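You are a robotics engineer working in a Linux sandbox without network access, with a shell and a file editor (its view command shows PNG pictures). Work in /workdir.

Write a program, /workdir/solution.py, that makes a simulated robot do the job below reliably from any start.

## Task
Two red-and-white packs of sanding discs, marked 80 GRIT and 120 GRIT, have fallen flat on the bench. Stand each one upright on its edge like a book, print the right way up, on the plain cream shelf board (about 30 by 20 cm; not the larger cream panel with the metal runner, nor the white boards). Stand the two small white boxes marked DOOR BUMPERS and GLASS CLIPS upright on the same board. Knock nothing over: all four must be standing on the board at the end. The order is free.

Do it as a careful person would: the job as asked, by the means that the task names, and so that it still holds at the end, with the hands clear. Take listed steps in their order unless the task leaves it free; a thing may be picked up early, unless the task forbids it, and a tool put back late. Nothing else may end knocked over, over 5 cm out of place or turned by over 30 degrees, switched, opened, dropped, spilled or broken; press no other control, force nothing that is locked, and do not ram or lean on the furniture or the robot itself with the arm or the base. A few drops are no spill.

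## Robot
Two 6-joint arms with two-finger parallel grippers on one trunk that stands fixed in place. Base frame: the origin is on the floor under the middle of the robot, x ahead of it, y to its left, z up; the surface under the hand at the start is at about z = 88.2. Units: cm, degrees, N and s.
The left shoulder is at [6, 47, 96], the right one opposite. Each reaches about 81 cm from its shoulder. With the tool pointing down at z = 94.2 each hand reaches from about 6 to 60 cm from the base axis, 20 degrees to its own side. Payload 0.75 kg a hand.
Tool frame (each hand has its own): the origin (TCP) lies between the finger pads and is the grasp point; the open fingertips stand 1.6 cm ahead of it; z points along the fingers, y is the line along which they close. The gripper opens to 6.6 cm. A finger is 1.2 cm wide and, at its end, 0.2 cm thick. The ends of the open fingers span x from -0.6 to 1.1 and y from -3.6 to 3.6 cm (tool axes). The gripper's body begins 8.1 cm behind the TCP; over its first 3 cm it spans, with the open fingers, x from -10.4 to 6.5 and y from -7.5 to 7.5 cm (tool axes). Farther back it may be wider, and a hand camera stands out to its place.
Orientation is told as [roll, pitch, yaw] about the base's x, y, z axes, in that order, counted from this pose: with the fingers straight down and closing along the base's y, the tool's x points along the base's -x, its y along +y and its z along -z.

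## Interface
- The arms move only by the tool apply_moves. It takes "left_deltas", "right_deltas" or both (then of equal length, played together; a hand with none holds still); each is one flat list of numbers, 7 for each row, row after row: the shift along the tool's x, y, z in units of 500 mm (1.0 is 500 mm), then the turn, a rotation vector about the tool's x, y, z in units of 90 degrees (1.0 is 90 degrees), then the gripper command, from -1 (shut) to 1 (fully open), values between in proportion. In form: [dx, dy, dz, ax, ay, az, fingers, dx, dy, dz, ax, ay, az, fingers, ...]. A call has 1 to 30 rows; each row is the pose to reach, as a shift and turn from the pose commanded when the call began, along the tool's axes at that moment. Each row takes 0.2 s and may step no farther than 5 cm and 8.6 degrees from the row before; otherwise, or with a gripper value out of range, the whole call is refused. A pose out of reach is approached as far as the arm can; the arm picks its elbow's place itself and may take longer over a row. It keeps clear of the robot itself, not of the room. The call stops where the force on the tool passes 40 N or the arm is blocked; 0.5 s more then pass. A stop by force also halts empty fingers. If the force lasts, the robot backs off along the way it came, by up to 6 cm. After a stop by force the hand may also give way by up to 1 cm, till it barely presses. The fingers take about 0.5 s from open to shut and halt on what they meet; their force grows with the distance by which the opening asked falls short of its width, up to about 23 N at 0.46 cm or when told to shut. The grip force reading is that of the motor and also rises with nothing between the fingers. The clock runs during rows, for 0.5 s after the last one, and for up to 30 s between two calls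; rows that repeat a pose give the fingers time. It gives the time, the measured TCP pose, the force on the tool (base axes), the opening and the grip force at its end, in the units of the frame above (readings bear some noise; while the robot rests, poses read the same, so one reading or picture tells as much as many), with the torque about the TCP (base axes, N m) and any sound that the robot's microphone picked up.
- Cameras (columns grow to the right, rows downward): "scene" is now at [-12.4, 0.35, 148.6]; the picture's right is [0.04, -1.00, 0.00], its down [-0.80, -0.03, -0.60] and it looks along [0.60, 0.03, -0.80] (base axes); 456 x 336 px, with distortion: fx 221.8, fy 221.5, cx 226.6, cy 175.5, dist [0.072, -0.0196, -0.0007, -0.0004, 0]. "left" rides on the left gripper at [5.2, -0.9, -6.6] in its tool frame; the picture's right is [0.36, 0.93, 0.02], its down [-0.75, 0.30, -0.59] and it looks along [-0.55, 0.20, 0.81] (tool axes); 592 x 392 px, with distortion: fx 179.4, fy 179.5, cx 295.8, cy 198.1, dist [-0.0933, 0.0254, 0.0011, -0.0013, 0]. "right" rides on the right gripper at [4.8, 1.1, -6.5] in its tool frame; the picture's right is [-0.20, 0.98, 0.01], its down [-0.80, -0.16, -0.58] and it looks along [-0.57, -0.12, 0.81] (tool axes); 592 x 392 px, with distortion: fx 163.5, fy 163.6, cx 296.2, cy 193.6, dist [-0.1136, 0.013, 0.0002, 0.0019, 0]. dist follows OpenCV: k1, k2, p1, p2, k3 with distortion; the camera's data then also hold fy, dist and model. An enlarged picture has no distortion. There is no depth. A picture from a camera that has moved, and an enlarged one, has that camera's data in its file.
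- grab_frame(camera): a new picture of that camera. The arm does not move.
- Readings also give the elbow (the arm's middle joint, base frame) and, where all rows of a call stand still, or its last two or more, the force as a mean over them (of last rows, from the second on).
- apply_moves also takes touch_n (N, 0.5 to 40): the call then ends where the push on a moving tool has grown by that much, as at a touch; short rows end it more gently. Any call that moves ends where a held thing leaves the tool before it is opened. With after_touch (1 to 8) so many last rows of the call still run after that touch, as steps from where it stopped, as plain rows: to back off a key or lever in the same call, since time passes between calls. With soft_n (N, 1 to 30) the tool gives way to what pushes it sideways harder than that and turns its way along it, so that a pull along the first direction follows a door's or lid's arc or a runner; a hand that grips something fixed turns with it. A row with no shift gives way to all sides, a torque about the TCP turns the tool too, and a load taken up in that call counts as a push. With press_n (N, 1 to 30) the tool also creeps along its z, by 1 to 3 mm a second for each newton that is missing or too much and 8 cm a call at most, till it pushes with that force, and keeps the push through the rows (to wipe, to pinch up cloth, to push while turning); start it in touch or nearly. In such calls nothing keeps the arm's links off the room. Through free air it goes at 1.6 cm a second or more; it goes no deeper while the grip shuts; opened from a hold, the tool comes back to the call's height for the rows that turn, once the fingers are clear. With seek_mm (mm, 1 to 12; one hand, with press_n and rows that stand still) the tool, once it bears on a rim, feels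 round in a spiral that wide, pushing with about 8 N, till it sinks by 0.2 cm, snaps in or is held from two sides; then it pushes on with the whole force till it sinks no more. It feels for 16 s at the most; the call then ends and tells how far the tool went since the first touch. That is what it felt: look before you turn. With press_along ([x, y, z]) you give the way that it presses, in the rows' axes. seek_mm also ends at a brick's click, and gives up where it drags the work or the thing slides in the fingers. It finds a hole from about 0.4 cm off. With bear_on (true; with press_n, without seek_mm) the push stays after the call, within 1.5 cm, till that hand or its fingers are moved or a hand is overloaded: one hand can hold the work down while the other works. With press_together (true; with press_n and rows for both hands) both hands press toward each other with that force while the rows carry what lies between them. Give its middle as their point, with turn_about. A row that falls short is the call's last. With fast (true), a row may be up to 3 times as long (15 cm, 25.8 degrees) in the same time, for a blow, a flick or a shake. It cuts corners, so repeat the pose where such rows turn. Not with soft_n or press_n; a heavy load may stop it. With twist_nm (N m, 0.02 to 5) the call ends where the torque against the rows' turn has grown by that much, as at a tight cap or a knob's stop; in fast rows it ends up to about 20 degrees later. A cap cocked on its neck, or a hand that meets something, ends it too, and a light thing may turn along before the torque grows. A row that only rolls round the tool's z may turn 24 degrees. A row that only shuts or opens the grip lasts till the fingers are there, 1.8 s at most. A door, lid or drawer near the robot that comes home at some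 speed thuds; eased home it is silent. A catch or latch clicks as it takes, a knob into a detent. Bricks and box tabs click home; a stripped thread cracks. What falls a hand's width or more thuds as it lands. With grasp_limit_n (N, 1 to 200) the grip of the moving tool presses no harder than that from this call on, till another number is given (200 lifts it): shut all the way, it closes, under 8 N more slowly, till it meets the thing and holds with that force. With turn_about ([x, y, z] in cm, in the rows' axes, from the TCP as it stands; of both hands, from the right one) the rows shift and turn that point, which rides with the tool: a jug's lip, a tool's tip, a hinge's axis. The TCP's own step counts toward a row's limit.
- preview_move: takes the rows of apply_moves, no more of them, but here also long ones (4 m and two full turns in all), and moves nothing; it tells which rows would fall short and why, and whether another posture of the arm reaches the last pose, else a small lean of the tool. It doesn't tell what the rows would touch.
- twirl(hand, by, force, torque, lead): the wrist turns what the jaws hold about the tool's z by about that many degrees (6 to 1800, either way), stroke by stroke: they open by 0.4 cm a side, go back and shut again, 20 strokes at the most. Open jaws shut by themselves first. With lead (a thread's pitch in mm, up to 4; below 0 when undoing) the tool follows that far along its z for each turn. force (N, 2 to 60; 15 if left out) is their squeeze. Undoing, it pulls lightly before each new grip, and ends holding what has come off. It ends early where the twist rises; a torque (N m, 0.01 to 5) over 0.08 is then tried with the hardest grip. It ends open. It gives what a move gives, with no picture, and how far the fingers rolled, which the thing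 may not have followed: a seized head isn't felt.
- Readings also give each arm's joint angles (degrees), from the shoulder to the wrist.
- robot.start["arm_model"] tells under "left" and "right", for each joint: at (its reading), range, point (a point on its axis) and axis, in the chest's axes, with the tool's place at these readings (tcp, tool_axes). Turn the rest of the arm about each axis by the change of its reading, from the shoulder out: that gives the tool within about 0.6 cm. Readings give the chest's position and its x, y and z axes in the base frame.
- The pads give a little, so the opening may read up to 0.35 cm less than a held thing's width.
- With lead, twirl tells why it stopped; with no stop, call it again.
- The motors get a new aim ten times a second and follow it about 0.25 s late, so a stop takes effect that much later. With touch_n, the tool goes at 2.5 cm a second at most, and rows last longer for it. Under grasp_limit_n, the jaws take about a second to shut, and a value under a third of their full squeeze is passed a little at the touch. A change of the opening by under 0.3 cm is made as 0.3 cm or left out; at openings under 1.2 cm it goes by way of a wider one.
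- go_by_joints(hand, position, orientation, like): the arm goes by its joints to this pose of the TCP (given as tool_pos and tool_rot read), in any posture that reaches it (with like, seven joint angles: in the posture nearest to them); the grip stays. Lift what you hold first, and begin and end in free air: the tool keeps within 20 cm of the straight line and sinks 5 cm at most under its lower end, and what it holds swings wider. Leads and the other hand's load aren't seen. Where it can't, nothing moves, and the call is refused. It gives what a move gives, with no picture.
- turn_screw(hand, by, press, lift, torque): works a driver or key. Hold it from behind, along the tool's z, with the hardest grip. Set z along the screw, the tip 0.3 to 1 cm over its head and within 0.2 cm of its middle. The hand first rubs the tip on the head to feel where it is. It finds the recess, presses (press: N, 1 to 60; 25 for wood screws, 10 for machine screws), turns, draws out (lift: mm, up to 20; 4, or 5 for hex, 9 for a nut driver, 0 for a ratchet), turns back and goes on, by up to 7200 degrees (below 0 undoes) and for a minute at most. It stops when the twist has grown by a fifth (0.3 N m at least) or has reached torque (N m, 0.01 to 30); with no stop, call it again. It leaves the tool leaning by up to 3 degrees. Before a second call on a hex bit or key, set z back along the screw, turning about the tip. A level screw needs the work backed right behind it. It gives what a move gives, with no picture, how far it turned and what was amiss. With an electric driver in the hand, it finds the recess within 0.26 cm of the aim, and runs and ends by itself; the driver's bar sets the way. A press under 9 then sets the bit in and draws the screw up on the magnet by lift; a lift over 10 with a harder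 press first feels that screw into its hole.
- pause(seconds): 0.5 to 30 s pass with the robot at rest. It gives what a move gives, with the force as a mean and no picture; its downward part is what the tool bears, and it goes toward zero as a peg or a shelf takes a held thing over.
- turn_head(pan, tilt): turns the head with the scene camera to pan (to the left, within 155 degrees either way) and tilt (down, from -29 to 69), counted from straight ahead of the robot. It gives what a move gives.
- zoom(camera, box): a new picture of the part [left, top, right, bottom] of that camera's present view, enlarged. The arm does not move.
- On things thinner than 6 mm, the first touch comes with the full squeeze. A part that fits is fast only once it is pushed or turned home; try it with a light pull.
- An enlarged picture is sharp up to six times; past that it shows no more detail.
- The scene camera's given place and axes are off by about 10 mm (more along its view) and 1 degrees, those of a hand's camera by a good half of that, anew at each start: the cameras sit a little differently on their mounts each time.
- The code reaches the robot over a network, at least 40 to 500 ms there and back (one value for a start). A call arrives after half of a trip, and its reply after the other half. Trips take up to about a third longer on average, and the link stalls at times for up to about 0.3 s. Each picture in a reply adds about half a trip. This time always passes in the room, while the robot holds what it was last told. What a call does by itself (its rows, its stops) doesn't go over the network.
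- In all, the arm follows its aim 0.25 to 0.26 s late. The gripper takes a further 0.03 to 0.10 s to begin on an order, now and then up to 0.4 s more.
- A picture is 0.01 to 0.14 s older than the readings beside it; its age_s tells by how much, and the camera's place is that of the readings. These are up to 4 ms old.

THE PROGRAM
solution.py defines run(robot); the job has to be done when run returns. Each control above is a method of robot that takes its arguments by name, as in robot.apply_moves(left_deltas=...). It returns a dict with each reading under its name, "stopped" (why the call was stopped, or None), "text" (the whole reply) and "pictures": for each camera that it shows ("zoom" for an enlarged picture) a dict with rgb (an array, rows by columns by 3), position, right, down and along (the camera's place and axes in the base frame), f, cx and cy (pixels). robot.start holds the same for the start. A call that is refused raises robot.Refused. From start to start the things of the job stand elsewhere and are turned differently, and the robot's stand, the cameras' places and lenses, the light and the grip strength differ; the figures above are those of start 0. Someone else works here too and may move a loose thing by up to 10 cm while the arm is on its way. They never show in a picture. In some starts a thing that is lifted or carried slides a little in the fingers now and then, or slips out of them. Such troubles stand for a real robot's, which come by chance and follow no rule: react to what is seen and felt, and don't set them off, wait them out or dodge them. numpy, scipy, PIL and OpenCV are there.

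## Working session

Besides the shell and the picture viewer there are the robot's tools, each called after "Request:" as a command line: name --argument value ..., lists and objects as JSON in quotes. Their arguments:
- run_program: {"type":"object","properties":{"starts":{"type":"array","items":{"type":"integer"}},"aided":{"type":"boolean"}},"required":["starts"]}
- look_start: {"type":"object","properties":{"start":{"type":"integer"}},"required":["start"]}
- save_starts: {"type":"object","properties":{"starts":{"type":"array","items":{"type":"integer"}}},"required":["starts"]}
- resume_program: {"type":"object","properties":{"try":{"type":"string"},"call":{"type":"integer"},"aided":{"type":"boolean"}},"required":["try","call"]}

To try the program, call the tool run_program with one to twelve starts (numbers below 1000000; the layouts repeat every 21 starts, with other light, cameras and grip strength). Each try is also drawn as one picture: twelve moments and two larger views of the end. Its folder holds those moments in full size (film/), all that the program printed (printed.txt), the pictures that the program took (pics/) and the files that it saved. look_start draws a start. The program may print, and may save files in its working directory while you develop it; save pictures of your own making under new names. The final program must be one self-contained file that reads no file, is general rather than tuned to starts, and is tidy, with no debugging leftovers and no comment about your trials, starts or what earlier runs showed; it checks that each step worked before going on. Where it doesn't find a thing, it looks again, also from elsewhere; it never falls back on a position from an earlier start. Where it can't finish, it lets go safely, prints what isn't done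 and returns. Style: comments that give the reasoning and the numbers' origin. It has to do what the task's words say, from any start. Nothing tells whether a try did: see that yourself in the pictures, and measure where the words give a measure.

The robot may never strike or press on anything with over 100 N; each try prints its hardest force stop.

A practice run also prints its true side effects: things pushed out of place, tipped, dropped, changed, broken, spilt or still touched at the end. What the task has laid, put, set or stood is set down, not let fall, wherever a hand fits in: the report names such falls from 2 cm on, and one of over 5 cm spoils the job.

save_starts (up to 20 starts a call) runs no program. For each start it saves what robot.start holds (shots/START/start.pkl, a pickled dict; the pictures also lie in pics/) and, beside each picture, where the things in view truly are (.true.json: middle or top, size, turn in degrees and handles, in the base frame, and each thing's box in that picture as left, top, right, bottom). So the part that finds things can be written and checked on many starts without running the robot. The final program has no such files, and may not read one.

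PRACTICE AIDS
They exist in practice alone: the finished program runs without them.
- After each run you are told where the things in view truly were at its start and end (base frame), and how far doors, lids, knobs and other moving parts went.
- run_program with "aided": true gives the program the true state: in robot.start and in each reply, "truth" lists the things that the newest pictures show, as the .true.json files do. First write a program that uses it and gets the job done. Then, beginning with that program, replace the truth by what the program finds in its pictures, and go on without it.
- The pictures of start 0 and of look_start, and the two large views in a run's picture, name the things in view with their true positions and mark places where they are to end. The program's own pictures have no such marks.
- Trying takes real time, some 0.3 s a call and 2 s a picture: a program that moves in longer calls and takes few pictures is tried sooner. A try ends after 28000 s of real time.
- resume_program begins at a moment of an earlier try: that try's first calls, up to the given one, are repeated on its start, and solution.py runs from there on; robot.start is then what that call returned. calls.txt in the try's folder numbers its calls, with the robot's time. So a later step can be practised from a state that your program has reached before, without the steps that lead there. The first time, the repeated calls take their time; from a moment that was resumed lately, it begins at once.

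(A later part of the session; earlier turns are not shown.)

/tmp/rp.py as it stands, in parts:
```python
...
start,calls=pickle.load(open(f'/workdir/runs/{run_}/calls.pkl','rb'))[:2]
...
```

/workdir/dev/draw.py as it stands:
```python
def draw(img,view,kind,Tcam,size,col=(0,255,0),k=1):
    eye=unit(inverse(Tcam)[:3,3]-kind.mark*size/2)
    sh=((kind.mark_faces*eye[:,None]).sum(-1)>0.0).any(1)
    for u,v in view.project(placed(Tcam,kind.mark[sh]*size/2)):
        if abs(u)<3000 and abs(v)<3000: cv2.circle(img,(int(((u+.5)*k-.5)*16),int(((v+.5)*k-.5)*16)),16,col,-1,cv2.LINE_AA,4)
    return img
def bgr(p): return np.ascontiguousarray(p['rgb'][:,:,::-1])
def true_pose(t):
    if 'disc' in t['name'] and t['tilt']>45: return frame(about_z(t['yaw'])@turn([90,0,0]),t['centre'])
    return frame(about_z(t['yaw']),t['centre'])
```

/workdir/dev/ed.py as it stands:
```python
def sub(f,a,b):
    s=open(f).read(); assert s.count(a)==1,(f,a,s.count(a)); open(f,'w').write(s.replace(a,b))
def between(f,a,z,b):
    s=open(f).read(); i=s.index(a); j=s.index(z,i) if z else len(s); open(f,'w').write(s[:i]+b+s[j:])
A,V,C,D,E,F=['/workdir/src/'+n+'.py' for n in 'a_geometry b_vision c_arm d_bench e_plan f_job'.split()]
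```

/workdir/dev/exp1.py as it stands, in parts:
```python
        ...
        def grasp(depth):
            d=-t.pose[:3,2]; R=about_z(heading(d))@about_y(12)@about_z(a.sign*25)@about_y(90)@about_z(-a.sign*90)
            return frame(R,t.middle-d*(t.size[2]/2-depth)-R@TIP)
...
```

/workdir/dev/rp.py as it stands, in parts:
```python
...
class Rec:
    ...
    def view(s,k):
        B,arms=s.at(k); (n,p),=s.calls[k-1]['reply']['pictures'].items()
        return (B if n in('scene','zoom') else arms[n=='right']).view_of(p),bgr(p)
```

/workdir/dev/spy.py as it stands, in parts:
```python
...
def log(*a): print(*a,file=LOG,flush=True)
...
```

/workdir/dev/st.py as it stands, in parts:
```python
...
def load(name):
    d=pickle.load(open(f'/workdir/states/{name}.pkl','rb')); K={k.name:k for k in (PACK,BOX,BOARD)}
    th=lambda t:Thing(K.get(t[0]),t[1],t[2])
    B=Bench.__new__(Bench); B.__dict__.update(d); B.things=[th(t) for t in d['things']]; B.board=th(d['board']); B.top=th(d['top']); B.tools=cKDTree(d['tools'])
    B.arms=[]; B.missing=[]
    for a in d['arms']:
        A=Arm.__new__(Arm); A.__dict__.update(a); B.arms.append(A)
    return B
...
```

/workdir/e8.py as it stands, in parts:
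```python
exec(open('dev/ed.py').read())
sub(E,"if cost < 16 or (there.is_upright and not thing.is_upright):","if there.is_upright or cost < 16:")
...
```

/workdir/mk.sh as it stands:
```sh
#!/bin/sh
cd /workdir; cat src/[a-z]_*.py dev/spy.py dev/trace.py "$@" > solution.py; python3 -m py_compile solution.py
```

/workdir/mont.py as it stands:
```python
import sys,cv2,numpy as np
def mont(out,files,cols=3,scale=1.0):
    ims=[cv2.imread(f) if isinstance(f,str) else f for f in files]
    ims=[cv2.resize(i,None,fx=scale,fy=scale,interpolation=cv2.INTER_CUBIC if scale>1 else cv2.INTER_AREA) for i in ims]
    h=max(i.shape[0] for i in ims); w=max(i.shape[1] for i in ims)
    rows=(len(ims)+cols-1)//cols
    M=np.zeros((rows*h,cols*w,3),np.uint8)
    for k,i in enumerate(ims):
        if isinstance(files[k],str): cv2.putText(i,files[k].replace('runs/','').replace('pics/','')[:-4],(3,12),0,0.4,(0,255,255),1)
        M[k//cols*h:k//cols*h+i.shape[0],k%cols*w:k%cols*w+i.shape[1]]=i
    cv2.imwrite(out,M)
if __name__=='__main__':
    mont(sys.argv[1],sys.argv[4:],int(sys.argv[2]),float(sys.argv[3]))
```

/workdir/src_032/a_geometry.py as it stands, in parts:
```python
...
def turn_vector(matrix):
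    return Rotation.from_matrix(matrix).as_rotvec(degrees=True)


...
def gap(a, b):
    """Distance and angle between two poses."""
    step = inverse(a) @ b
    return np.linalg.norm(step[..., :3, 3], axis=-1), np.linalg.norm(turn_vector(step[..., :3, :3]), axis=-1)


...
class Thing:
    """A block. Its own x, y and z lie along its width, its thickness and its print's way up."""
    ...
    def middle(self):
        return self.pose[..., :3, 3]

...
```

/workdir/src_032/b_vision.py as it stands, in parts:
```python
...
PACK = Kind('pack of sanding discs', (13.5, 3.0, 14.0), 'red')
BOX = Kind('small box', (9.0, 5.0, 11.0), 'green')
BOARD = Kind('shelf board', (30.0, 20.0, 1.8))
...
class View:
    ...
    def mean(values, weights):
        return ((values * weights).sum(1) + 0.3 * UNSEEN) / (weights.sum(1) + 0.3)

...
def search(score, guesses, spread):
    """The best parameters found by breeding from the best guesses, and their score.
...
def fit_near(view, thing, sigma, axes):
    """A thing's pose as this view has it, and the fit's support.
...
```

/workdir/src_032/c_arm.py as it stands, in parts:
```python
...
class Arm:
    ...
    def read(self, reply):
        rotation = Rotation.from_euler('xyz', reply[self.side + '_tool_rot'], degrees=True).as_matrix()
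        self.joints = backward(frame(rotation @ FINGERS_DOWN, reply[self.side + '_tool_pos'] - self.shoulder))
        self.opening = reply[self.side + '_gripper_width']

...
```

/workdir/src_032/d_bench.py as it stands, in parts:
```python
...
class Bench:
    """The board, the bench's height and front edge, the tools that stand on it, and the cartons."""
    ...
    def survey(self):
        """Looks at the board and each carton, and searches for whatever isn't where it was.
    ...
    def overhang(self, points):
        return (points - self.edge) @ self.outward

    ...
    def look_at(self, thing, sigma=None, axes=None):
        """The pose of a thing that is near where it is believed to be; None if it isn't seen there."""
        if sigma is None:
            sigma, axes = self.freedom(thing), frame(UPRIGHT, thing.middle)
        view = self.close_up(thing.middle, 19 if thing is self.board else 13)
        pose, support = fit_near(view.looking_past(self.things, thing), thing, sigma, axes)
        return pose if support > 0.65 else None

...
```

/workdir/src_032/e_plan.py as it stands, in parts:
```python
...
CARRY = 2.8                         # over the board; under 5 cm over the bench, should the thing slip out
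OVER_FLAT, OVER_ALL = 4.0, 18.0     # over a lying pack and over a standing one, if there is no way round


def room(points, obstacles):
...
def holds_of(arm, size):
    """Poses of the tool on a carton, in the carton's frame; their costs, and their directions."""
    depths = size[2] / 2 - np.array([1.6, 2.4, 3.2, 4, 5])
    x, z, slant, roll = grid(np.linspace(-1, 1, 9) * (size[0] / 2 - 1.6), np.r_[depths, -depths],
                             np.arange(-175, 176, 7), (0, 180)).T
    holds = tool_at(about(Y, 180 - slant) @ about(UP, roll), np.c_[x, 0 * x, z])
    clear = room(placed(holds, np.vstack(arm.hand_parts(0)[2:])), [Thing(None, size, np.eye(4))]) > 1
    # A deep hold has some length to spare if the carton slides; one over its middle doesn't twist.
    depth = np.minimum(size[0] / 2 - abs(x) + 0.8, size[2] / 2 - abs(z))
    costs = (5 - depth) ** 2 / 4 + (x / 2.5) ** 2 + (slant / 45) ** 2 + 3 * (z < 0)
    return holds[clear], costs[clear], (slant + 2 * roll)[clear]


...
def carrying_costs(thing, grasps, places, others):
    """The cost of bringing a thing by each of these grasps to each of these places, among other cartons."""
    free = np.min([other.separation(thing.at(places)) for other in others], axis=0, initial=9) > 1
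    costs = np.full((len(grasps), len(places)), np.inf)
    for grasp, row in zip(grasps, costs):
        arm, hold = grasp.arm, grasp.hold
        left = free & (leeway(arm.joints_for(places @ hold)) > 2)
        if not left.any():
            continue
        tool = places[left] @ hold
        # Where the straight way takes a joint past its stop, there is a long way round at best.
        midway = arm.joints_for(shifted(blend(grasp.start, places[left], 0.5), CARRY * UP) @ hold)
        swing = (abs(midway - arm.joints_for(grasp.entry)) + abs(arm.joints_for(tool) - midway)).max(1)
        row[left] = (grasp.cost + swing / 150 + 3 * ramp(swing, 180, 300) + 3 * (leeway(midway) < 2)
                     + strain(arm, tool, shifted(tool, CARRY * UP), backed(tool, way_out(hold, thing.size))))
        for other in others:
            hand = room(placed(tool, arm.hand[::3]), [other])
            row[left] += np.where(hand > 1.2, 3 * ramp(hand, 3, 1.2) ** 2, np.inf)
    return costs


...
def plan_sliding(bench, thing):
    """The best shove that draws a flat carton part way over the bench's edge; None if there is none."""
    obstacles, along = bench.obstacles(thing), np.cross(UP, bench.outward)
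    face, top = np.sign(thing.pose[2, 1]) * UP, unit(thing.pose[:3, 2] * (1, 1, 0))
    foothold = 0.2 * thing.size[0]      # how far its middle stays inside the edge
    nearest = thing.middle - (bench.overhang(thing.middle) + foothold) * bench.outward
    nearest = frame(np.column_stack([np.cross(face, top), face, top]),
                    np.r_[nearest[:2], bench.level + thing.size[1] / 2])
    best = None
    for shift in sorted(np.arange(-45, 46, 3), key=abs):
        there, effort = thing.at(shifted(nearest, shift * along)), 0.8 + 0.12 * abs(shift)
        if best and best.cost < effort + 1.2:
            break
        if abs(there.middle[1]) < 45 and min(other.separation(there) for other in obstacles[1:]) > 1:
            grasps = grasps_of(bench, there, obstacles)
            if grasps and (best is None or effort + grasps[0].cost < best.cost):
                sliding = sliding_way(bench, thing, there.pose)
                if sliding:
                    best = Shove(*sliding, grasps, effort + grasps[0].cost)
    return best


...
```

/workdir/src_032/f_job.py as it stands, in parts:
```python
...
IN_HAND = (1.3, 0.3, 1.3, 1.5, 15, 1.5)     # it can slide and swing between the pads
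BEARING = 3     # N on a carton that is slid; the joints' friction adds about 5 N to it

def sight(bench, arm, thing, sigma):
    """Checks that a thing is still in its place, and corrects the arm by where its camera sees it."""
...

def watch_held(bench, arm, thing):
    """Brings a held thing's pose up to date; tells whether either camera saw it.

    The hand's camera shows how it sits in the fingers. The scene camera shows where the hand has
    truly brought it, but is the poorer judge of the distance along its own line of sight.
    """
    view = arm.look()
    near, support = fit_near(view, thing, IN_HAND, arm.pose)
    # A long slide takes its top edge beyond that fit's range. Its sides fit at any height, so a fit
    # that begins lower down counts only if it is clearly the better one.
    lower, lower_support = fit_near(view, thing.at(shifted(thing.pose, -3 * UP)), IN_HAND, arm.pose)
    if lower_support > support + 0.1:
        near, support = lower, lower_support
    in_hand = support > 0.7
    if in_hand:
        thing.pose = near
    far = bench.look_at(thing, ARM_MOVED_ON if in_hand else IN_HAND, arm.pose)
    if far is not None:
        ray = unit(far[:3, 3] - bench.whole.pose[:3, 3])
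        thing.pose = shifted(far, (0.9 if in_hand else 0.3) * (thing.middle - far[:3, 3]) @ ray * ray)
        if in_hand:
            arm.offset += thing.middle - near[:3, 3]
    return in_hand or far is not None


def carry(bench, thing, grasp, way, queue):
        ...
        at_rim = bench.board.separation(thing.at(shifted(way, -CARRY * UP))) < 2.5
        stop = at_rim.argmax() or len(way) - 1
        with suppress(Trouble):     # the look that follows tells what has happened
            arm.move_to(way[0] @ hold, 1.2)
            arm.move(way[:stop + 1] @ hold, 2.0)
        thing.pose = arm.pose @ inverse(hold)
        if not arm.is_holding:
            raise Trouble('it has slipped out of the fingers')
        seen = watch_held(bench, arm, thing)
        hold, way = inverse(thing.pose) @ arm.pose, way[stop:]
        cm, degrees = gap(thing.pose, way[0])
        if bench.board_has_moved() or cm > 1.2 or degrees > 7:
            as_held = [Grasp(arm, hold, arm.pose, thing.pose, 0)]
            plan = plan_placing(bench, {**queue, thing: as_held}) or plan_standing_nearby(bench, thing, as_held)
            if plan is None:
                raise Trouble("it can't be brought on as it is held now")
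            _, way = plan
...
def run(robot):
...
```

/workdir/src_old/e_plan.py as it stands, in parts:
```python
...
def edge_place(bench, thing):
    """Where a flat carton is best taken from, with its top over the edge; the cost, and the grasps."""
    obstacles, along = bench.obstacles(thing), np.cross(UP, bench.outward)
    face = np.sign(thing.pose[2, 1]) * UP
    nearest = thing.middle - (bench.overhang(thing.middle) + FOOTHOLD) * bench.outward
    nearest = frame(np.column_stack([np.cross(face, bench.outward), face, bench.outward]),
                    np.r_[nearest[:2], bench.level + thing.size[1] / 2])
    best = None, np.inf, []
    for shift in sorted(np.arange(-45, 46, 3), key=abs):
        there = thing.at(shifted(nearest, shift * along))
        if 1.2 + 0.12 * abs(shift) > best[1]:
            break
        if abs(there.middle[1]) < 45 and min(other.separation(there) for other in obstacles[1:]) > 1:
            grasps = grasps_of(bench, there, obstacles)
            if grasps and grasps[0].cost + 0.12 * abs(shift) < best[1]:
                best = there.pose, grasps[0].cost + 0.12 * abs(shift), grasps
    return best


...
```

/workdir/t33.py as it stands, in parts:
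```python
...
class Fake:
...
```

View /workdir/v/p.png

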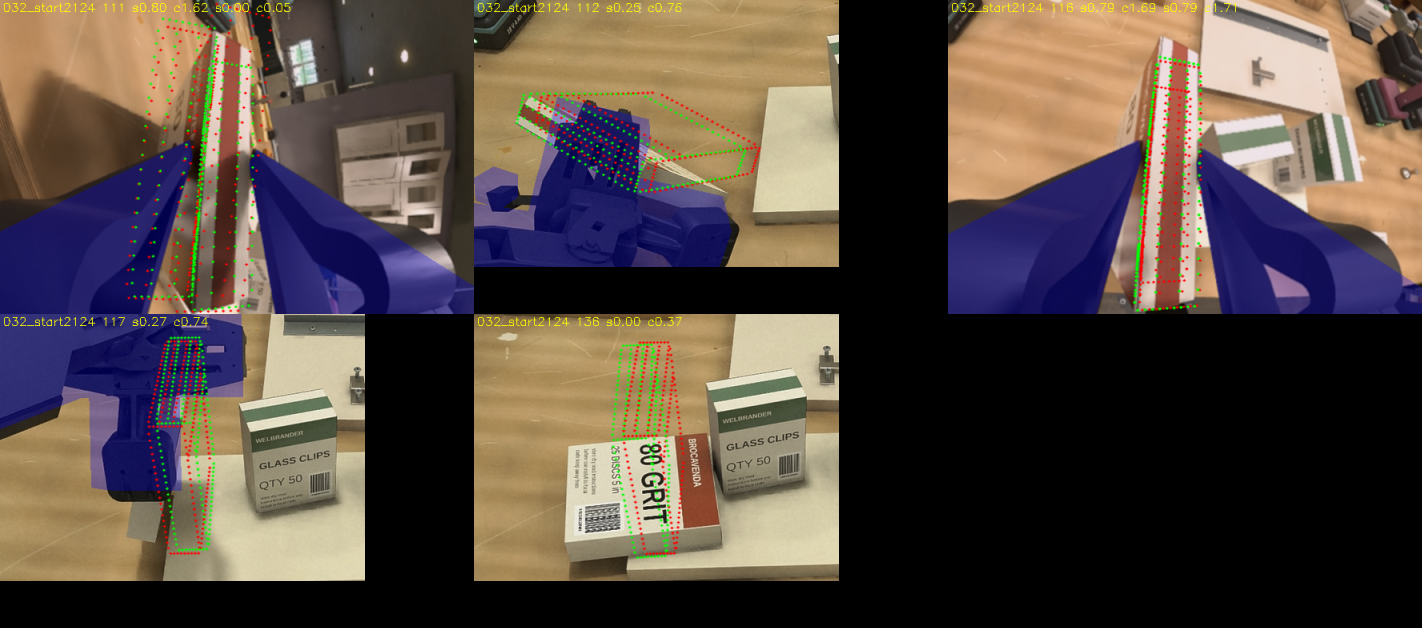

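```bash
cd /workdir && cat > t50.py <<'EOF'
import re,glob,collections,sys
rows=[]
for f in sorted(glob.glob('runs/0*/log.txt')):
    n=int(f[5:8])
    if n<int(sys.argv[1]) or 24<=n<=31: continue
    cur=None; size=[]
    for l in open(f):
        m=re.search(r'find True<pack.*>\[(.*)\]',l)
        if m: size=[float(x) for x in m.group(1).split()]
        m=re.match(r'\[(\d+)\] > take <pack.*up \[(.*?)\]> <(\w+) slant (\S+) tip \[(.*?)\] pitch (\S+) cost (\S+)>',l)
        if m:
            x,z=[float(v) for v in m.group(5).split()]
            cur=dict(run=f[5:-8],k=m.group(1),slant=m.group(4),depth=round(min(size[2]/2-abs(z),size[0]/2-abs(x)+.8)/.4)*.4,cost=m.group(7),w=[],flat=abs(float(m.group(2).split()[1]))>.7); continue
        if cur:
            m=re.search(r'grip F .* w (\S+)',l)
            if m and float(m.group(1))<4 and not cur['w']: cur['w']=[float(m.group(1))]; rows.append(cur); continue
            if m or '> set_down' in l or 'follow' in l and 'pack' in l: cur=None; continue
            m=re.search(r' move .* w (\S+)',l)
            if m and cur['w']: cur['w'].append(float(m.group(1)))
c=collections.defaultdict(list)
for r in rows: c[r['flat'],round(r['depth'],1)].append(r)
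for k in sorted(c):
    print(k,len(c[k]))
    for r in c[k]:
        if max(r['w'])-r['w'][0]>0.08 or min(r['w'])<2: print('    ',r['run'],r['k'],r['slant'],r['cost'],r['w'])
EOF
python3 t50.py 13
```

```text
(no output)
```

```bash
cd /workdir && sed -i 's/    for l in open(f):/    for l in open(f):\n        l=" ".join(l.split())/' t50.py && python3 t50.py 13; grep -m2 '> take <pack' runs/032_start2124/log.txt
```

```text
(False, 4.0) 16
(False, 4.8) 9
(False, 5.2) 7
(True, 1.6) 9
     032_start2124 97 -35 3.8 [2.79, 3.07, 3.09, 3.09, 2.98]
(True, 2.4) 49
     015_start59 116 35 2.8 [2.94, 3.1, 3.1, 3.1, 3.04]
     015_start60 150 -28 2.4 [3.02, 3.22]
     019_start121 109 35 3.9 [2.89, 3.12, 3.0, 3.0, 3.0, 3.0, 3.0]
     023_start2103 94 -28 3.5 [2.78, 3.23, 3.01, 2.99, 2.99, 2.99, 2.99]
     032_start2125 95 21 3.5 [2.7, 2.95, 2.83, 2.83, 2.83]
(True, 3.2) 112
     013_start47 130 -14 2.3 [3.04, 3.25, 3.25, 3.25, 3.22, 3.22, 3.22]
     014_start42 319 21 1.8 [3.11, 3.28, 3.28, 3.28, 3.28]
     015_start43 108 -21 1.8 [3.1, 3.23, 3.14, 3.14, 3.14]
     015_start60 233 14 1.4 [3.02, 3.31, 3.31, 3.31, 3.31, 3.31, 3.28, 3.28, 3.28]
     016_start75 127 21 1.9 [2.81, 2.98, 2.98, 2.98, 2.98, 2.98, 2.96]
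     018_start89 133 -14 2.3 [3.05, 3.28, 3.28, 3.28, 3.28, 3.28, 3.25, 3.25, 3.25]
     019_start105 108 28 1.9 [3.1, 3.28, 3.26, 3.26, 3.21, 3.21, 3.21]
     019_start105 171 21 1.9 [3.1, 3.23, 3.21, 3.21, 3.21]
     019_start106 107 -21 1.8 [3.1, 3.1, 3.2, 3.2, 3.2]
     023_start2103 207 35 2.7 [2.78, 2.78, 2.9, 2.88, 2.88]
     023_start2118 204 7 1.5 [3.03, 3.3, 3.3, 3.3, 3.21, 3.21, 3.21, 3.21, 3.21]
     023_start2120 189 7 1.6 [2.99, 3.39, 3.36, 3.36, 3.02, 3.02, 3.02]
     032_start2127 177 -21 2.6 [3.01, 3.01, 3.16, 3.16, 3.16, 3.16, 3.16]
     032_start2129 211 -14 1.9 [3.09, 3.24, 3.24]
(True, 3.6) 1
(True, 4.0) 4
```

```bash
cd /workdir && cat >> t50.py <<'EOF'
if len(sys.argv)>2:
  for r in rows:
    if max(r['w'])-r['w'][0]>0.08:
        out=[]; on=False
        for l in open('runs/'+r['run']+'/log.txt'):
            l=' '.join(l.split())
            if l.startswith(f"[{r['k']}] > take"): on=True
            if on:
                m=re.match(r'\[(\d+)\] fit_near (\w+) pack (\S+) support (\S+) \[(.*?)\] \[(.*?)\]',l)
                if m and 'sight' not in m.group(3):
                    n=lambda s:sum(float(v)**2 for v in s.split())**.5
                    out.append(f"{m.group(2)[0] if 'follow' not in m.group(3) else 'F'}{m.group(1)}:{m.group(4)[1:]}/{n(m.group(5)):.1f}/{n(m.group(6)):.0f}")
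                if ('> take' in l or '> slide' in l) and out: break
        print(r['run'][:3]+r['run'][9:],' '.join(out))
EOF
python3 t50.py 13 x | tail -20 | cut -c1-260; grep -n "def fit_near" -A22 src/b_vision.py; grep -n "def fit_block" -A48 src/b_vision.py
```

```text
01347 h146:.87/1.5/4 s147:.96/1.5/11 h151:.83/0.4/2 s152:.97/0.6/1 h156:.84/0.3/1 s157:.90/0.7/0 F171:.98/0.0/0 F172:.98/0.3/1
01442 h334:.66/0.7/3 s335:.91/1.5/8 h340:.79/0.7/3 s341:.87/0.3/3 F355:.99/0.0/0 F356:.88/0.6/1
01543 h124:.89/0.8/2 s125:.94/0.8/4 h129:.93/0.6/2 s130:.00/0.7/2 F146:.79/0.4/0 F147:.98/0.0/0
01559 h131:.87/0.6/7 s132:.94/0.3/2 h137:.86/0.2/2 s138:.89/0.5/1 F155:.99/0.0/0 F156:.91/0.3/1
01560 F171:.00/2.0/6 F172:.98/0.0/0
01560 h249:.85/1.4/2 s250:.95/1.7/13 h254:.84/0.7/1 s255:.96/0.7/1 h260:.90/0.3/1 s261:.93/1.4/2 h265:.91/1.1/1 s266:.92/1.7/1 F282:.88/0.0/0 F283:.86/0.8/0
01675 h143:.87/0.7/3 s144:.96/0.8/7 h148:.77/0.8/1 s149:.98/0.9/1 h153:.92/0.0/0 s154:.96/0.5/1 F170:.97/0.0/0 F173:.90/0.2/0
01889 h149:.85/1.2/2 s150:.97/1.3/11 h154:.65/1.9/2 s155:.95/0.5/0 h160:.65/1.6/1 s161:.89/1.3/1 h165:.81/1.6/1 s166:.93/1.3/1 F183:.99/0.0/0 F184:.95/0.3/1
019105 h124:.83/0.6/2 s125:.92/0.7/7 h129:.85/0.8/2 s130:.91/0.7/1 h134:.82/0.0/1 s135:.98/0.2/1 F150:.99/0.0/0 F151:.86/0.4/0
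019105 h186:.83/0.9/3 s187:.98/1.1/5 h191:.85/0.8/1 s192:.98/0.8/1 F209:.91/0.1/1 F210:.86/0.0/0
019106 h123:.87/0.9/2 s124:.89/0.5/7 h128:.94/0.6/3 s129:.96/1.1/2 F144:.98/0.0/0 F145:.79/0.3/0
019121 h124:.78/0.8/3 s125:.00/0.6/7 h129:.84/0.8/1 s130:.00/0.9/1 h134:.85/0.1/1 s135:.99/0.4/1 F150:.96/0.0/0 F151:.85/0.2/1
0232103 h110:.86/1.9/17 h110:.83/1.6/17 s111:.89/1.5/9 h115:.95/1.3/1 h115:.95/3.4/1 s116:.93/1.2/1 h120:.96/0.1/0 h120:.89/2.9/1 s121:.92/0.9/0 F136:.90/0.0/0 F137:.91/0.6/0
0232103 h223:.82/1.4/4 h223:.81/1.8/4 s224:.91/1.4/4 h228:.85/0.5/1 h228:.86/3.1/1 s229:.77/0.8/1 F245:.94/0.0/0 F248:.90/0.1/2
0232118 h220:.68/1.4/1 h220:.00/0.7/1 s221:.46/2.0/8 h226:.93/1.2/8 h226:.74/2.0/1 s227:.94/0.5/2 h231:.87/0.2/1 h231:.85/3.0/1 s232:.92/0.1/1 h236:.93/0.1/1 h236:.88/3.0/1 s237:.91/0.2/1 F253:.87/0.0/0 F254:.93/0.2/0
0232120 h207:.88/2.7/2 h207:.00/1.6/1 s208:.00/0.7/0 h212:.91/1.6/4 h212:.90/3.3/4 s213:.93/0.6/1 h217:.96/0.2/1 h217:.90/3.0/1 s218:.97/0.7/1 F233:.89/0.3/0 F236:.95/0.0/0
0322124 h111:.80/3.0/12 h111:.00/0.5/3 s112:.25/1.6/3 h116:.79/0.4/2 h116:.79/3.3/2 s117:.27/0.7/1 F135:.91/0.0/0 F136:.00/1.3/3
0322125 h110:.93/1.5/4 h110:.79/1.6/3 s111:.99/0.6/5 h115:.98/0.7/1 h115:.93/3.1/1 s116:.98/0.5/1 F130:.98/1.1/0 F131:.97/0.0/0
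0322127 h192:.86/0.8/3 h192:.88/2.3/3 s193:.92/1.2/8 h197:.87/1.0/1 h197:.81/4.8/0 s198:.89/1.1/2 h202:.88/0.2/1 h202:.87/3.0/1 s203:.89/0.4/1 F218:.94/0.2/0 F219:.91/0.0/0
0322129 h228:.96/0.3/3 h228:.92/2.8/2 s229:.97/0.3/2 F245:.93/0.5/0 F248:.93/0.0/0
349:def fit_near(view, thing, sigma, axes):
350-    """A thing's pose as this view has it, and the fit's support.
351-
352-    It is sought round where it should be, within about sigma: three shifts along the axes and
353-    three turns about them.
354-    """
355-    kind, size, sigma = thing.kind, thing.size, np.array(sigma, float)
356-
357-    def seen(x):
358-        return inverse(view.pose) @ varied(thing.pose, x, axes)
359-
360-    def score(xs):
361-        return colour_score(view, kind, size, seen(xs)) - 0.02 * ((xs / sigma) ** 2).sum(1)
362-
363-    def attempt(afresh):
364-        x = search(score, RANDOM.normal(size=(1500, 6)) * sigma, 0.35 * sigma)[0] if afresh else np.zeros(6)
365-        x, support = fit_block(view, kind, lambda x: (seen(x), size), x, np.zeros(6), sigma)
366-        # Card in the shade may look as dull as wood. It passes where the edges can't fit by chance.
367-        least = 0.3 if support > 0.85 or sigma[:3].max() < 0.5 else 0.7 if kind.ink else 0.6
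368-        return view.pose @ seen(x), support * (colour_score(view, kind, size, seen(x)[None])[0] > least)
369-
370-    return best_of((attempt(k > 0) for k in range(5)), 0.85)
371-
262:def fit_block(view, kind, model, x, mean, sigma):
263-    """Edge fit of a block; model(x) gives its pose in the camera's frame and its size."""
264-    sign = -1 if kind.ink == 'green' else 1
265-
266-    def marks(now):
267-        pose, size = model(now)
268-        to_eye = unit(inverse(pose)[:3, 3] - kind.mark * size / 2)
269-        shown = (kind.mark_faces * to_eye[:, None]).sum(-1) > 0.1      # not just grazed
270-        keep = np.flatnonzero(shown.any(1) & ~(shown & kind.mark_ink).all(1))
271-        side = (shown * (1 + kind.mark_ink)).argmax(1)[keep]            # the inner side: ink first
272-        inked, crease = kind.mark_ink[keep, side][:, None], shown[keep].all(1)[:, None]
273-
274-        def locate(trial, by=0):
275-            pose, size = model(trial)
276-            return view.project(placed(pose, kind.mark[keep] * size / 2 + by))
277-
278-        def suits(inner, outer):
279-            ink = ramp(sign * (sample(view.tint, inner) - sample(view.tint, outer)), 0.02, 0.1)
280-            no_ink = (1 - sample(view.ink[kind.ink], inner)) * (1 - sample(view.ink[kind.ink], outer))
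281-            pale_in, pale_out = sample(view.pale, inner), sample(view.pale, outer)
282-            beyond = np.where(crease, pale_out, 1 - pale_out)       # more card, or likely wood
283-            return np.where(inked, ink, no_ink * (0.4 + 0.6 * pale_in) * (0.5 + 0.5 * beyond))
284-
285-        pixels = locate(now)
286-        normal = unit(locate(now, 0.02 * kind.mark_way[keep]) - pixels)[:, ::-1] * (1, -1)
287-        inward = locate(now, 0.02 * kind.mark_inward[keep, side]) - pixels
288-        return locate, -normal * np.sign((normal * inward).sum(1))[:, None], suits
289-
290-    # Nearer than 8 cm, the half millimetre by which a size may be off comes to more than a pixel.
291-    pose, size = model(mean)
292-    coarse = 8 / np.clip(Thing(kind, size, pose).distance(np.zeros((1, 3)))[0], 3, 8)
293-    return fit_marks(view, marks, x, mean, sigma, coarse * np.array([20, 12, 6, 3]))
294-
295-
296-def best_of(attempts, enough=0.9):
297-    """The best of these attempts, each (result, support); no more are made once one is good enough."""
298-    best = None, -1.0
299-    for attempt in attempts:
300-        best = max(best, attempt, key=lambda found: found[1])
301-        if best[1] >= enough:
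302-            break
303-    return best
304-
305-
306-# The outline of a fingertip as the hand's camera sees it: outer edge, end and inner edge, in tool
307-# axes with y counted from the pad. Fitted once to pictures of the gripper.
308-FINGER_OUTLINE = np.array([[[1.60, 1.17, -1.4], [0.85, 0.27, 1.6]],
309-                           [[0.85, 0.04, 1.6], [-0.11, 0.04, 1.6]],
310-                           [[-0.11, 0.04, 1.6], [-1.12, 0.30, -1.4]]])
```

```bash
cd /workdir && cut -c1-260 dev/fits.py; grep -n "def \|^class " dev/rp.py | cut -c1-160
```

```text
# python3 dev/fits.py cols scale run:call ...   draws prior (red) and fit (green)
exec(open('/workdir/dev/rp.py').read())
K={k.name:k for k in(PACK,BOX,BOARD)}; ims=[]; Rs={}
for a in sys.argv[3:]:
    run,ks=a.split(':'); run=run.replace('_','_start'); R=Rec(run); F=pickle.load(open(f'/workdir/runs/{run}/calls.pkl','rb'))[2]
    for k in map(int,ks.split(',')):
        v,im=R.view(k); txt=f'{run} {k}'
        im[v.clear<.5]=im[v.clear<.5]*.7+(75,0,0)
        for n,hand,kind,size,pose,sig,axes,(p,sup) in F:
            if n==k:
                draw(im,v,K[kind],inverse(v.pose)@pose,size,(0,0,255)); draw(im,v,K[kind],inverse(v.pose)@p,size)
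                txt+=f' s{sup:.2f} c{colour_score(v,K[kind],size,(inverse(v.pose)@p)[None])[0]:.2f}'
        cv2.putText(im,txt,(3,14),0,.5,(0,255,255),1); ims.append(im)
mont('/workdir/v/p.png',ims,int(sys.argv[1]),float(sys.argv[2]))
8:class Rec:
9:    def __init__(s,run):
12:    def at(s,k):
26:    def view(s,k):
```

```bash
cd /workdir && cat > t51.py <<'EOF'
exec(open('/workdir/dev/rp.py').read())
import glob, multiprocessing as mp
K={k.name:k for k in(PACK,BOX,BOARD)}
WIDE=eval(sys.argv[1])
def job(run):
    out=[]
    try: P=pickle.load(open(f'runs/{run}/calls.pkl','rb'))
    except Exception: return out
    if len(P)<3: return out
    R=Rec(run); C=P[1]
    for n,hand,kind,size,pose,sig,axes,(p,sup) in P[2]:
        if hand or 'watch_held' not in C[n-1]['stack']: continue
        mv=[c for c in C[:n] if c['name']=='apply_moves']; side=mv[-1]['side']; w=mv[-1]['reply'][side+'_gripper_width']
        w0=[c for c in mv if 'take' in c['stack']][-1]['reply'][side+'_gripper_width']
        if w-w0<.08 and sup>.65: continue
        v,_=R.view(n); t=Thing(K[kind],size,pose); q,s=fit_near(v,t,WIDE,axes)
        if w-w0>=.08 or s>.6: out.append(f"{run[:3]}{run[9:]}:{n} {kind[:4]} dw {w-w0:.2f} old {sup:.2f} {gap(p,pose)[1]:.0f} new {s:.2f} {gap(q,pose)[0]:.1f} {(axes[:3,:3].T@turn_vector(q[:3,:3]@pose[:3,:3].T)).round()}")
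        else: out.append('-')
    return out
runs=[r[5:] for r in sorted(glob.glob('runs/0*')) if int(r[5:8])>=18 and not 24<=int(r[5:8])<=31]
with mp.Pool(2) as p: O=[l for o in p.map(job,runs) for l in o]
print(O.count('-'),'still unseen'); print('\n'.join(l for l in O if l!='-'))
EOF
time python3 t51.py "(1,0.6,1,10,6,10)" 2>&1 | tail -60
```

```text
36 still unseen
01889:150 pack dw 0.23 old 0.97 11 new 0.97 1.3 [11.  1.  3.]
01889:155 pack dw 0.23 old 0.95 0 new 0.94 0.6 [-0.  0.  0.]
01889:161 pack dw 0.20 old 0.89 1 new 0.89 1.2 [-1.  0. -0.]
01889:166 pack dw 0.20 old 0.93 1 new 0.92 1.3 [1. 1. 0.]
01897:56 smal dw 0.09 old 0.98 4 new 0.98 3.3 [-3.  3.  1.]
01899:28 smal dw 0.00 old 0.00 0 new 0.91 0.4 [0. 1. 0.]
01899:33 smal dw 0.00 old 0.00 1 new 0.96 0.1 [-0. -1.  1.]
019105:125 pack dw 0.16 old 0.92 7 new 0.92 0.7 [-6.  2. -3.]
019105:130 pack dw 0.11 old 0.91 1 new 0.91 0.7 [-1. -0. -0.]
019105:135 pack dw 0.11 old 0.98 1 new 0.98 0.2 [-1.  0. -0.]
019105:187 pack dw 0.11 old 0.98 5 new 0.98 1.1 [ 5. -0. -2.]
019105:192 pack dw 0.11 old 0.98 1 new 0.97 0.8 [-3. -2.  1.]
019106:124 pack dw 0.10 old 0.89 7 new 0.90 0.5 [ 6. -2.  4.]
019106:129 pack dw 0.10 old 0.96 2 new 0.96 1.1 [2. 0. 0.]
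019121:125 pack dw 0.11 old 1.00 7 new 1.00 0.7 [-6.  1. -3.]
019121:130 pack dw 0.11 old 1.00 1 new 1.00 0.9 [-1.  1.  0.]
019121:135 pack dw 0.11 old 0.99 1 new 0.98 0.5 [-3.  1.  3.]
0201000:29 smal dw 0.00 old 0.00 1 new 0.88 0.2 [-6.  0.  2.]
0202001:193 pack dw 0.00 old 0.00 0 new 0.86 0.3 [0. 0. 1.]
0204003:26 smal dw 0.00 old 0.00 0 new 0.90 0.3 [-0. -0.  0.]
0222102:307 smal dw 0.00 old 0.00 1 new 0.81 0.1 [-10.  -1.   3.]
0222103:110 smal dw 0.00 old 0.00 1 new 0.93 0.9 [-1. -2. -1.]
0232103:111 pack dw 0.23 old 0.89 9 new 0.92 1.4 [ 9. -3.  2.]
0232103:116 pack dw 0.21 old 0.93 1 new 0.94 1.2 [ 0.  1. -0.]
0232103:121 pack dw 0.21 old 0.92 0 new 0.93 0.9 [ 0. -0.  0.]
0232103:224 pack dw 0.12 old 0.91 3 new 0.87 1.3 [-2.  2. -2.]
0232103:229 pack dw 0.10 old 0.77 1 new 0.80 1.0 [-1.  0. -1.]
0232112:29 smal dw 0.08 old 0.98 2 new 0.98 1.6 [-2. -1. -1.]
0232112:34 smal dw 0.08 old 0.00 0 new 0.00 0.0 [ 0. -0.  0.]
0232118:221 pack dw 0.27 old 0.46 8 new 0.94 1.4 [-12.  -0.  -0.]
0232118:227 pack dw 0.18 old 0.94 2 new 0.94 0.5 [-1. -1. -1.]
0232118:232 pack dw 0.18 old 0.92 1 new 0.92 0.1 [ 0.  0. -1.]
0232118:237 pack dw 0.18 old 0.91 1 new 0.91 0.2 [ 0.  0. -1.]
0232120:208 pack dw 0.37 old 0.00 0 new 0.93 2.7 [15. -0. -1.]
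0322124:112 pack dw 0.30 old 0.25 3 new 0.99 3.9 [14.  2. 16.]
0322124:117 pack dw 0.19 old 0.27 2 new 0.86 3.3 [ 9.  7. 14.]
0322125:111 pack dw 0.13 old 0.99 5 new 0.99 0.7 [ 4.  1. -2.]
0322125:116 pack dw 0.13 old 0.98 1 new 0.90 0.7 [-3. -0.  1.]
0322127:193 pack dw 0.15 old 0.92 8 new 0.96 1.3 [8. 1. 3.]
0322127:198 pack dw 0.15 old 0.89 2 new 0.89 1.1 [1. 1. 1.]
0322127:203 pack dw 0.15 old 0.89 1 new 0.88 0.5 [-0.  0.  1.]
0322129:229 pack dw 0.15 old 0.97 2 new 0.59 1.7 [-16.  -3.  -0.]
real	0m14.334s
user	0m24.111s
sys	0m2.702s
```

```bash
cd /workdir && cat > t52.py <<'EOF'
import re,glob,numpy as np
S=[]
for f in sorted(glob.glob('runs/0*/log.txt')):
    n=int(f[5:8])
    if n<13 or 24<=n<=31: continue
    last=None
    for l in open(f):
        l=' '.join(l.split()); v=lambda s:np.array(s.split(),float)
        if 'TROUBLE' in l: last=None
        m=re.match(r'\[(\d+)\] > (slide|take) <pack \[(.*?)\] yaw.*?> <\w+ (?:\[(.*?)\])?',l)
        if m:
            if last is not None and np.linalg.norm(v(m.group(3))-last[0]-last[1])<8: S.append(((v(m.group(3))-last[0]-last[1])[0],np.linalg.norm(last[1])))
            last=(v(m.group(3)),v(m.group(4))) if m.group(2)=='slide' else None
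S=np.array(S); print(len(S),np.percentile(S[:,0],[0,2,10,50,90,98,100]).round(2))
EOF
python3 t52.py
```

```text
155 [0.24 0.27 0.41 0.55 0.68 0.79 1.8 ]
```

```bash
cd /workdir && cut -c1-230 t33.py; sed -n 1,30p dev/rp.py | cut -c1-200
```

```text
# glare stress test of the first survey:  t33.py srcdir runs...
import pickle,sys,glob,time,os
os.environ['OMP_NUM_THREADS']=os.environ['OPENBLAS_NUM_THREADS']='1'
exec(''.join(open(f).read() for f in sorted(glob.glob(f'/workdir/{sys.argv[1]}/[a-z]_*.py'))))
cv2.setNumThreads(1)
np.set_printoptions(precision=2,suppress=True,linewidth=200)
def Kof(p): return np.array([[p['f'],0,p['cx']],[0,p.get('fy',p['f']),p['cy']],[0,0,1.]])
class Fake:
    def __init__(s,run):
        st,calls=pickle.load(open(f'{run}/calls.pkl','rb'))[:2]
        k=[c['name'] for c in calls].index('turn_head'); s.scene=calls[k+1]['reply']; s.z=[]
        for c in calls[k+2:]:
            if c['name']!='zoom': break
            s.z.append(c['reply']['pictures']['zoom'])
        s.z.sort(key=lambda p:p['f']); s.glare=[]; s.n=0
        p=s.scene['pictures']['scene']; s.v=View(p,camera_pose(p))
    def turn_head(s,**k): s.turns+=1
    turns=0
    def grab_frame(s,camera): return s.scene
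    def zoom(s,camera,box):
        s.n+=1; p=s.scene['pictures']['scene']; l,t,r,b=box
        g=456/(r-l); R=s.v.pose[:3,:3]
        q=dict(position=p['position'],right=R[:,0],down=R[:,1],along=R[:,2],f=p['f']*g,cx=(p['cx']-l)*g,cy=(p['cy']-t)*g)
        px=grid(np.arange(336),np.arange(456))[:,::-1]; d=np.c_[px,np.ones(len(px))]@np.linalg.inv(Kof(q)).T@R.T
        im=sample(p['rgb'].astype(np.float32),s.v.pixels(d*50+p['position']).reshape(336,456,2))
        for z in s.z:
            H=Kof(q)@R.T@camera_pose(z)[:3,:3]@np.linalg.inv(Kof(z))
            w=cv2.warpPerspective(np.dstack([z['rgb'],np.ones(z['rgb'].shape[:2])]).astype(np.float32),H,(456,336),flags=cv2.INTER_CUBIC)
            if z['f']<1.5*q['f']: im=np.where(abs(w[...,3:]-1)<.001,w[...,:3],im)
        for th,c,corr in s.glare:
            cam=camera_pose(q)@corr; dd=d@R@cam[:3,:3].T; P=cam[:3,3]+dd*((c[2]-cam[2,3])/dd[:,2])[:,None]
            a=(np.exp(-np.linalg.norm(P-c,axis=1)/6)*(th.distance(P)<.03)).reshape(336,456).astype(np.float32)
            im=255-(255-im)*(1-cv2.GaussianBlur(a,(0,0),.7)[...,None])
        q['rgb']=np.clip(im,0,255).astype(np.uint8); s.last=q
        return dict(pictures=dict(zoom=q))
def one(run):
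    R=Fake(run); B=Bench(R,[]); out=run[5:]+f' {B.survey()} miss {len(B.missing)+sum(t.kind is BOX and not t.is_upright for t in B.things)} z{R.n}'
    packs=[t for t in B.things if t.kind is PACK]; res=[]
    for off in (0,4):
        R.glare=[(t,t.middle+t.size[1]/2*UP+t.pose[:3,2]*5.3+off*t.pose[:3,0],B.correction) for t in packs]
        out+=f' | off {off}'
        for t in packs:
            p=B.look_at(t); out+=' F' if p is None else f' f{gap(p,t.pose)[0]:.1f}'
            keep=B.things; B.things=[o for o in keep if o is not t]; n=Thing(PACK,PACK.size,None); R.n=0
            ok=B.find(n,B.overview()); B.things=keep
            out+=f'/{gap(n.pose,t.pose)[0]:.1f},{gap(n.pose,t.pose)[1]:.0f},s{abs(n.size-t.size).max():.1f},z{R.n-1}' if ok else '/MISS'
            res.append((p is not None,ok,ok and gap(n.pose,t.pose)[0]<.6 and gap(n.pose,t.pose)[1]<4))
    return out,res
if __name__=='__main__':
    from multiprocessing import Pool
    A=[]
    for o,r in Pool(int(os.environ.get('J',4))).imap(one,sys.argv[2:]): print(o,flush=True); A+=r
    print(len(A),np.sum(A,0))
# rebuilds the state at a call of a recorded run
import pickle,sys,glob,time
sys.path.insert(0,'/workdir')
from mont import mont
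exec(''.join(open(f).read() for f in sorted(glob.glob('/workdir/src/[a-z]_*.py'))))
exec(open('/workdir/dev/draw.py').read())
np.set_printoptions(precision=2,suppress=True,linewidth=200)
class Rec:
    def __init__(s,run):
        s.start,s.calls=pickle.load(open(f'/workdir/runs/{run}/calls.pkl','rb'))[:2]
        if 'scene' not in s.start.get('pictures',{}) or 'arm_model' not in s.start or run.startswith('024'): s.start=pickle.load(open(f'/workdir/runs/023{run[3:]}/calls.pkl','rb'))[0]
    def at(s,k):
        arms=[]
        for side in('left','right'):
            a=Arm.__new__(Arm); a.side=side; a.shoulder=np.add(s.start['chest position'],s.start['arm_model'][side]['point'][1])
            for c in s.calls[:k]:
                if c['side']==side: a.__dict__.update(c['state'])
                if side+'_tool_pos' in c['reply']: a.read(c['reply'])
            P=s.start['pictures']; a.white=View(P[side],camera_pose(P[side]),wood=bare_wood(P['scene'])).white
            a.hand=np.vstack(a.hand_parts(FULL_OPENING)); arms.append(a)
        B=Bench.__new__(Bench); B.arms=arms
        for c in s.calls[:k]:
            if 'correction' in c['state']: B.__dict__.update(c['state'])
        if B.white.ndim==0: B.white=None
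        return B,arms
    def view(s,k):
        B,arms=s.at(k); (n,p),=s.calls[k-1]['reply']['pictures'].items()
        return (B if n in('scene','zoom') else arms[n=='right']).view_of(p),bgr(p)
```

```bash
cd /workdir && python3 - <<'EOF'
s=open('t33.py').read()
s=s[:s.index('def one(run)')]+'''
def one(run):
    R=Fake(run); B=Bench(R,[]); B.survey()
    P=sorted((t for t in B.things if t.kind is PACK),key=lambda t:t.middle[1])
    return int(run.split('start')[1])%21,[B.overhang(t.middle) for t in P]
if __name__=='__main__':
    from multiprocessing import Pool
    import collections
    D=collections.defaultdict(list)
    for k,o in Pool(2).imap(one,sys.argv[2:]): D[k].append(o)
    print(' | '.join(f'{k}: n{len(D[k])} {np.mean(D[k],0).round(1)} +-{abs(D[k]-np.median(D[k],0)).max():.2f}' for k in sorted(D)))
'''
open('t53.py','w').write(s)
EOF
time python3 t53.py src $(ls -d runs/01[3-9]_* runs/02[0-3]_* runs/032_*) 2>&1 | tail -5
```

```text
    for k,o in Pool(2).imap(one,sys.argv[2:]): D[k].append(o)
               ~~~~~~~~~~~~^^^^^^^^^^^^^^^^^^
    raise value
FileNotFoundError: [Errno 2] No such file or directory: 'runs/021_start2100/calls.pkl'
real	2m13.856s
user	4m15.509s
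sys	0m8.298s
```

```bash
cd /workdir && time python3 t53.py src $(ls runs/01[3-9]_*/calls.pkl runs/02[0-3]_*/calls.pkl runs/032_*/calls.pkl | sed s,/calls.pkl,,) 2>&1 | tail -5
```

```text
0: n4 [-4.6 -5.1] +-0.03 | 1: n3 [-4.2 -4.2] +-0.04 | 2: n7 [-4.5 -5.5] +-0.17 | 3: n5 [-4.4 -4.5] +-0.10 | 4: n3 [-3.4 -4.1] +-0.12 | 5: n4 [-4.6 -4.6] +-0.11 | 6: n5 [-4.4 -4.4] +-0.15 | 7: n5 [-4.5 -4.9] +-0.15 | 8: n4 [-4.7 -5.8] +-0.02 | 9: n2 [-4.2 -4.2] +-0.02 | 10: n2 [-4.5 -5.5] +-0.11 | 11: n4 [-8.1 -4.4] +-0.23 | 12: n4 [-5.5 -5.7] +-0.90 | 13: n6 [-6.1 -5.2] +-0.21 | 14: n3 [-4.3 -5.6] +-0.04 | 15: n5 [-4.5 -4.5] +-0.15 | 16: n3 [-4.4 -4.3] +-0.03 | 17: n3 [-4.6 -4.8] +-0.19 | 18: n4 [-4.1 -5.5] +-0.04 | 19: n4 [-4.4 -4.3] +-0.04 | 20: n6 [-4.6 -4.6] +-0.12
real	3m3.584s
user	5m49.985s
sys	0m10.682s
```

```bash
cd /workdir && cat > e1.py <<'EOF'
exec(open('dev/ed.py').read())
sub(E,'''    foothold = 0.2 * thing.size[0]      # how far its middle stays inside the edge
    nearest = thing.middle - (bench.overhang(thing.middle) + foothold) * bench.outward
''','''    nearest = thing.middle - (bench.overhang(thing.middle) + FOOTHOLD) * bench.outward
''')
sub(E,'''if there is no way round
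''','''if there is no way round
FOOTHOLD = 1.9                      # a slid carton's middle stays so far inside the edge: ten pixels of the overview
''')
sub(E,"(5 - depth) ** 2 / 4","(5 - depth) ** 3 / 8")
sub(F,'''BEARING = 3 ''','''AT_TIPS = (1, 0.6, 1, 10, 6, 10)            # between the very fingertips it can also tilt
BEARING = 3 ''')
sub(F,'def watch_held(bench, arm, thing):','def watch_held(bench, arm, thing, gripped):')
sub(F,'''    truly brought it, but is the poorer judge of the distance along its own line of sight.
''','''    truly brought it, but is the poorer judge of the distance along its own line of sight.
    `gripped` is the opening at which the fingers took it.
''')
sub(F,'''    if far is not None:
        ray =''','''    if far is None and arm.opening > gripped + 0.08:        # a carton that tilts prises the fingers apart
        far = bench.look_at(thing, AT_TIPS, arm.pose)
    if far is not None:
        ray =''')
sub(F,"    arm, hold = grasp.arm, grasp.hold\n    for _ in range(10):","    arm, hold, gripped = grasp.arm, grasp.hold, grasp.arm.opening\n    for _ in range(10):")
sub(F,"seen = watch_held(bench, arm, thing)","seen = watch_held(bench, arm, thing, gripped)")
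EOF
python3 e1.py; python3 -c "
import pickle
C=pickle.load(open('runs/032_start2124/calls.pkl','rb'))[1]
print([round(c['reply']['pictures']['zoom']['f']) for c in C[:12] if c['name']=='zoom'])"; ./mk.sh; awk 'length>118' src/*.py
```

```text
[314, 786, 898, 922, 1071, 990]
```

```bash
cd /workdir && sed -i 's/ten pixels of the overview/six pixels of the overview/' src/e_plan.py && ./mk.sh && echo ok
```

```text
ok
```

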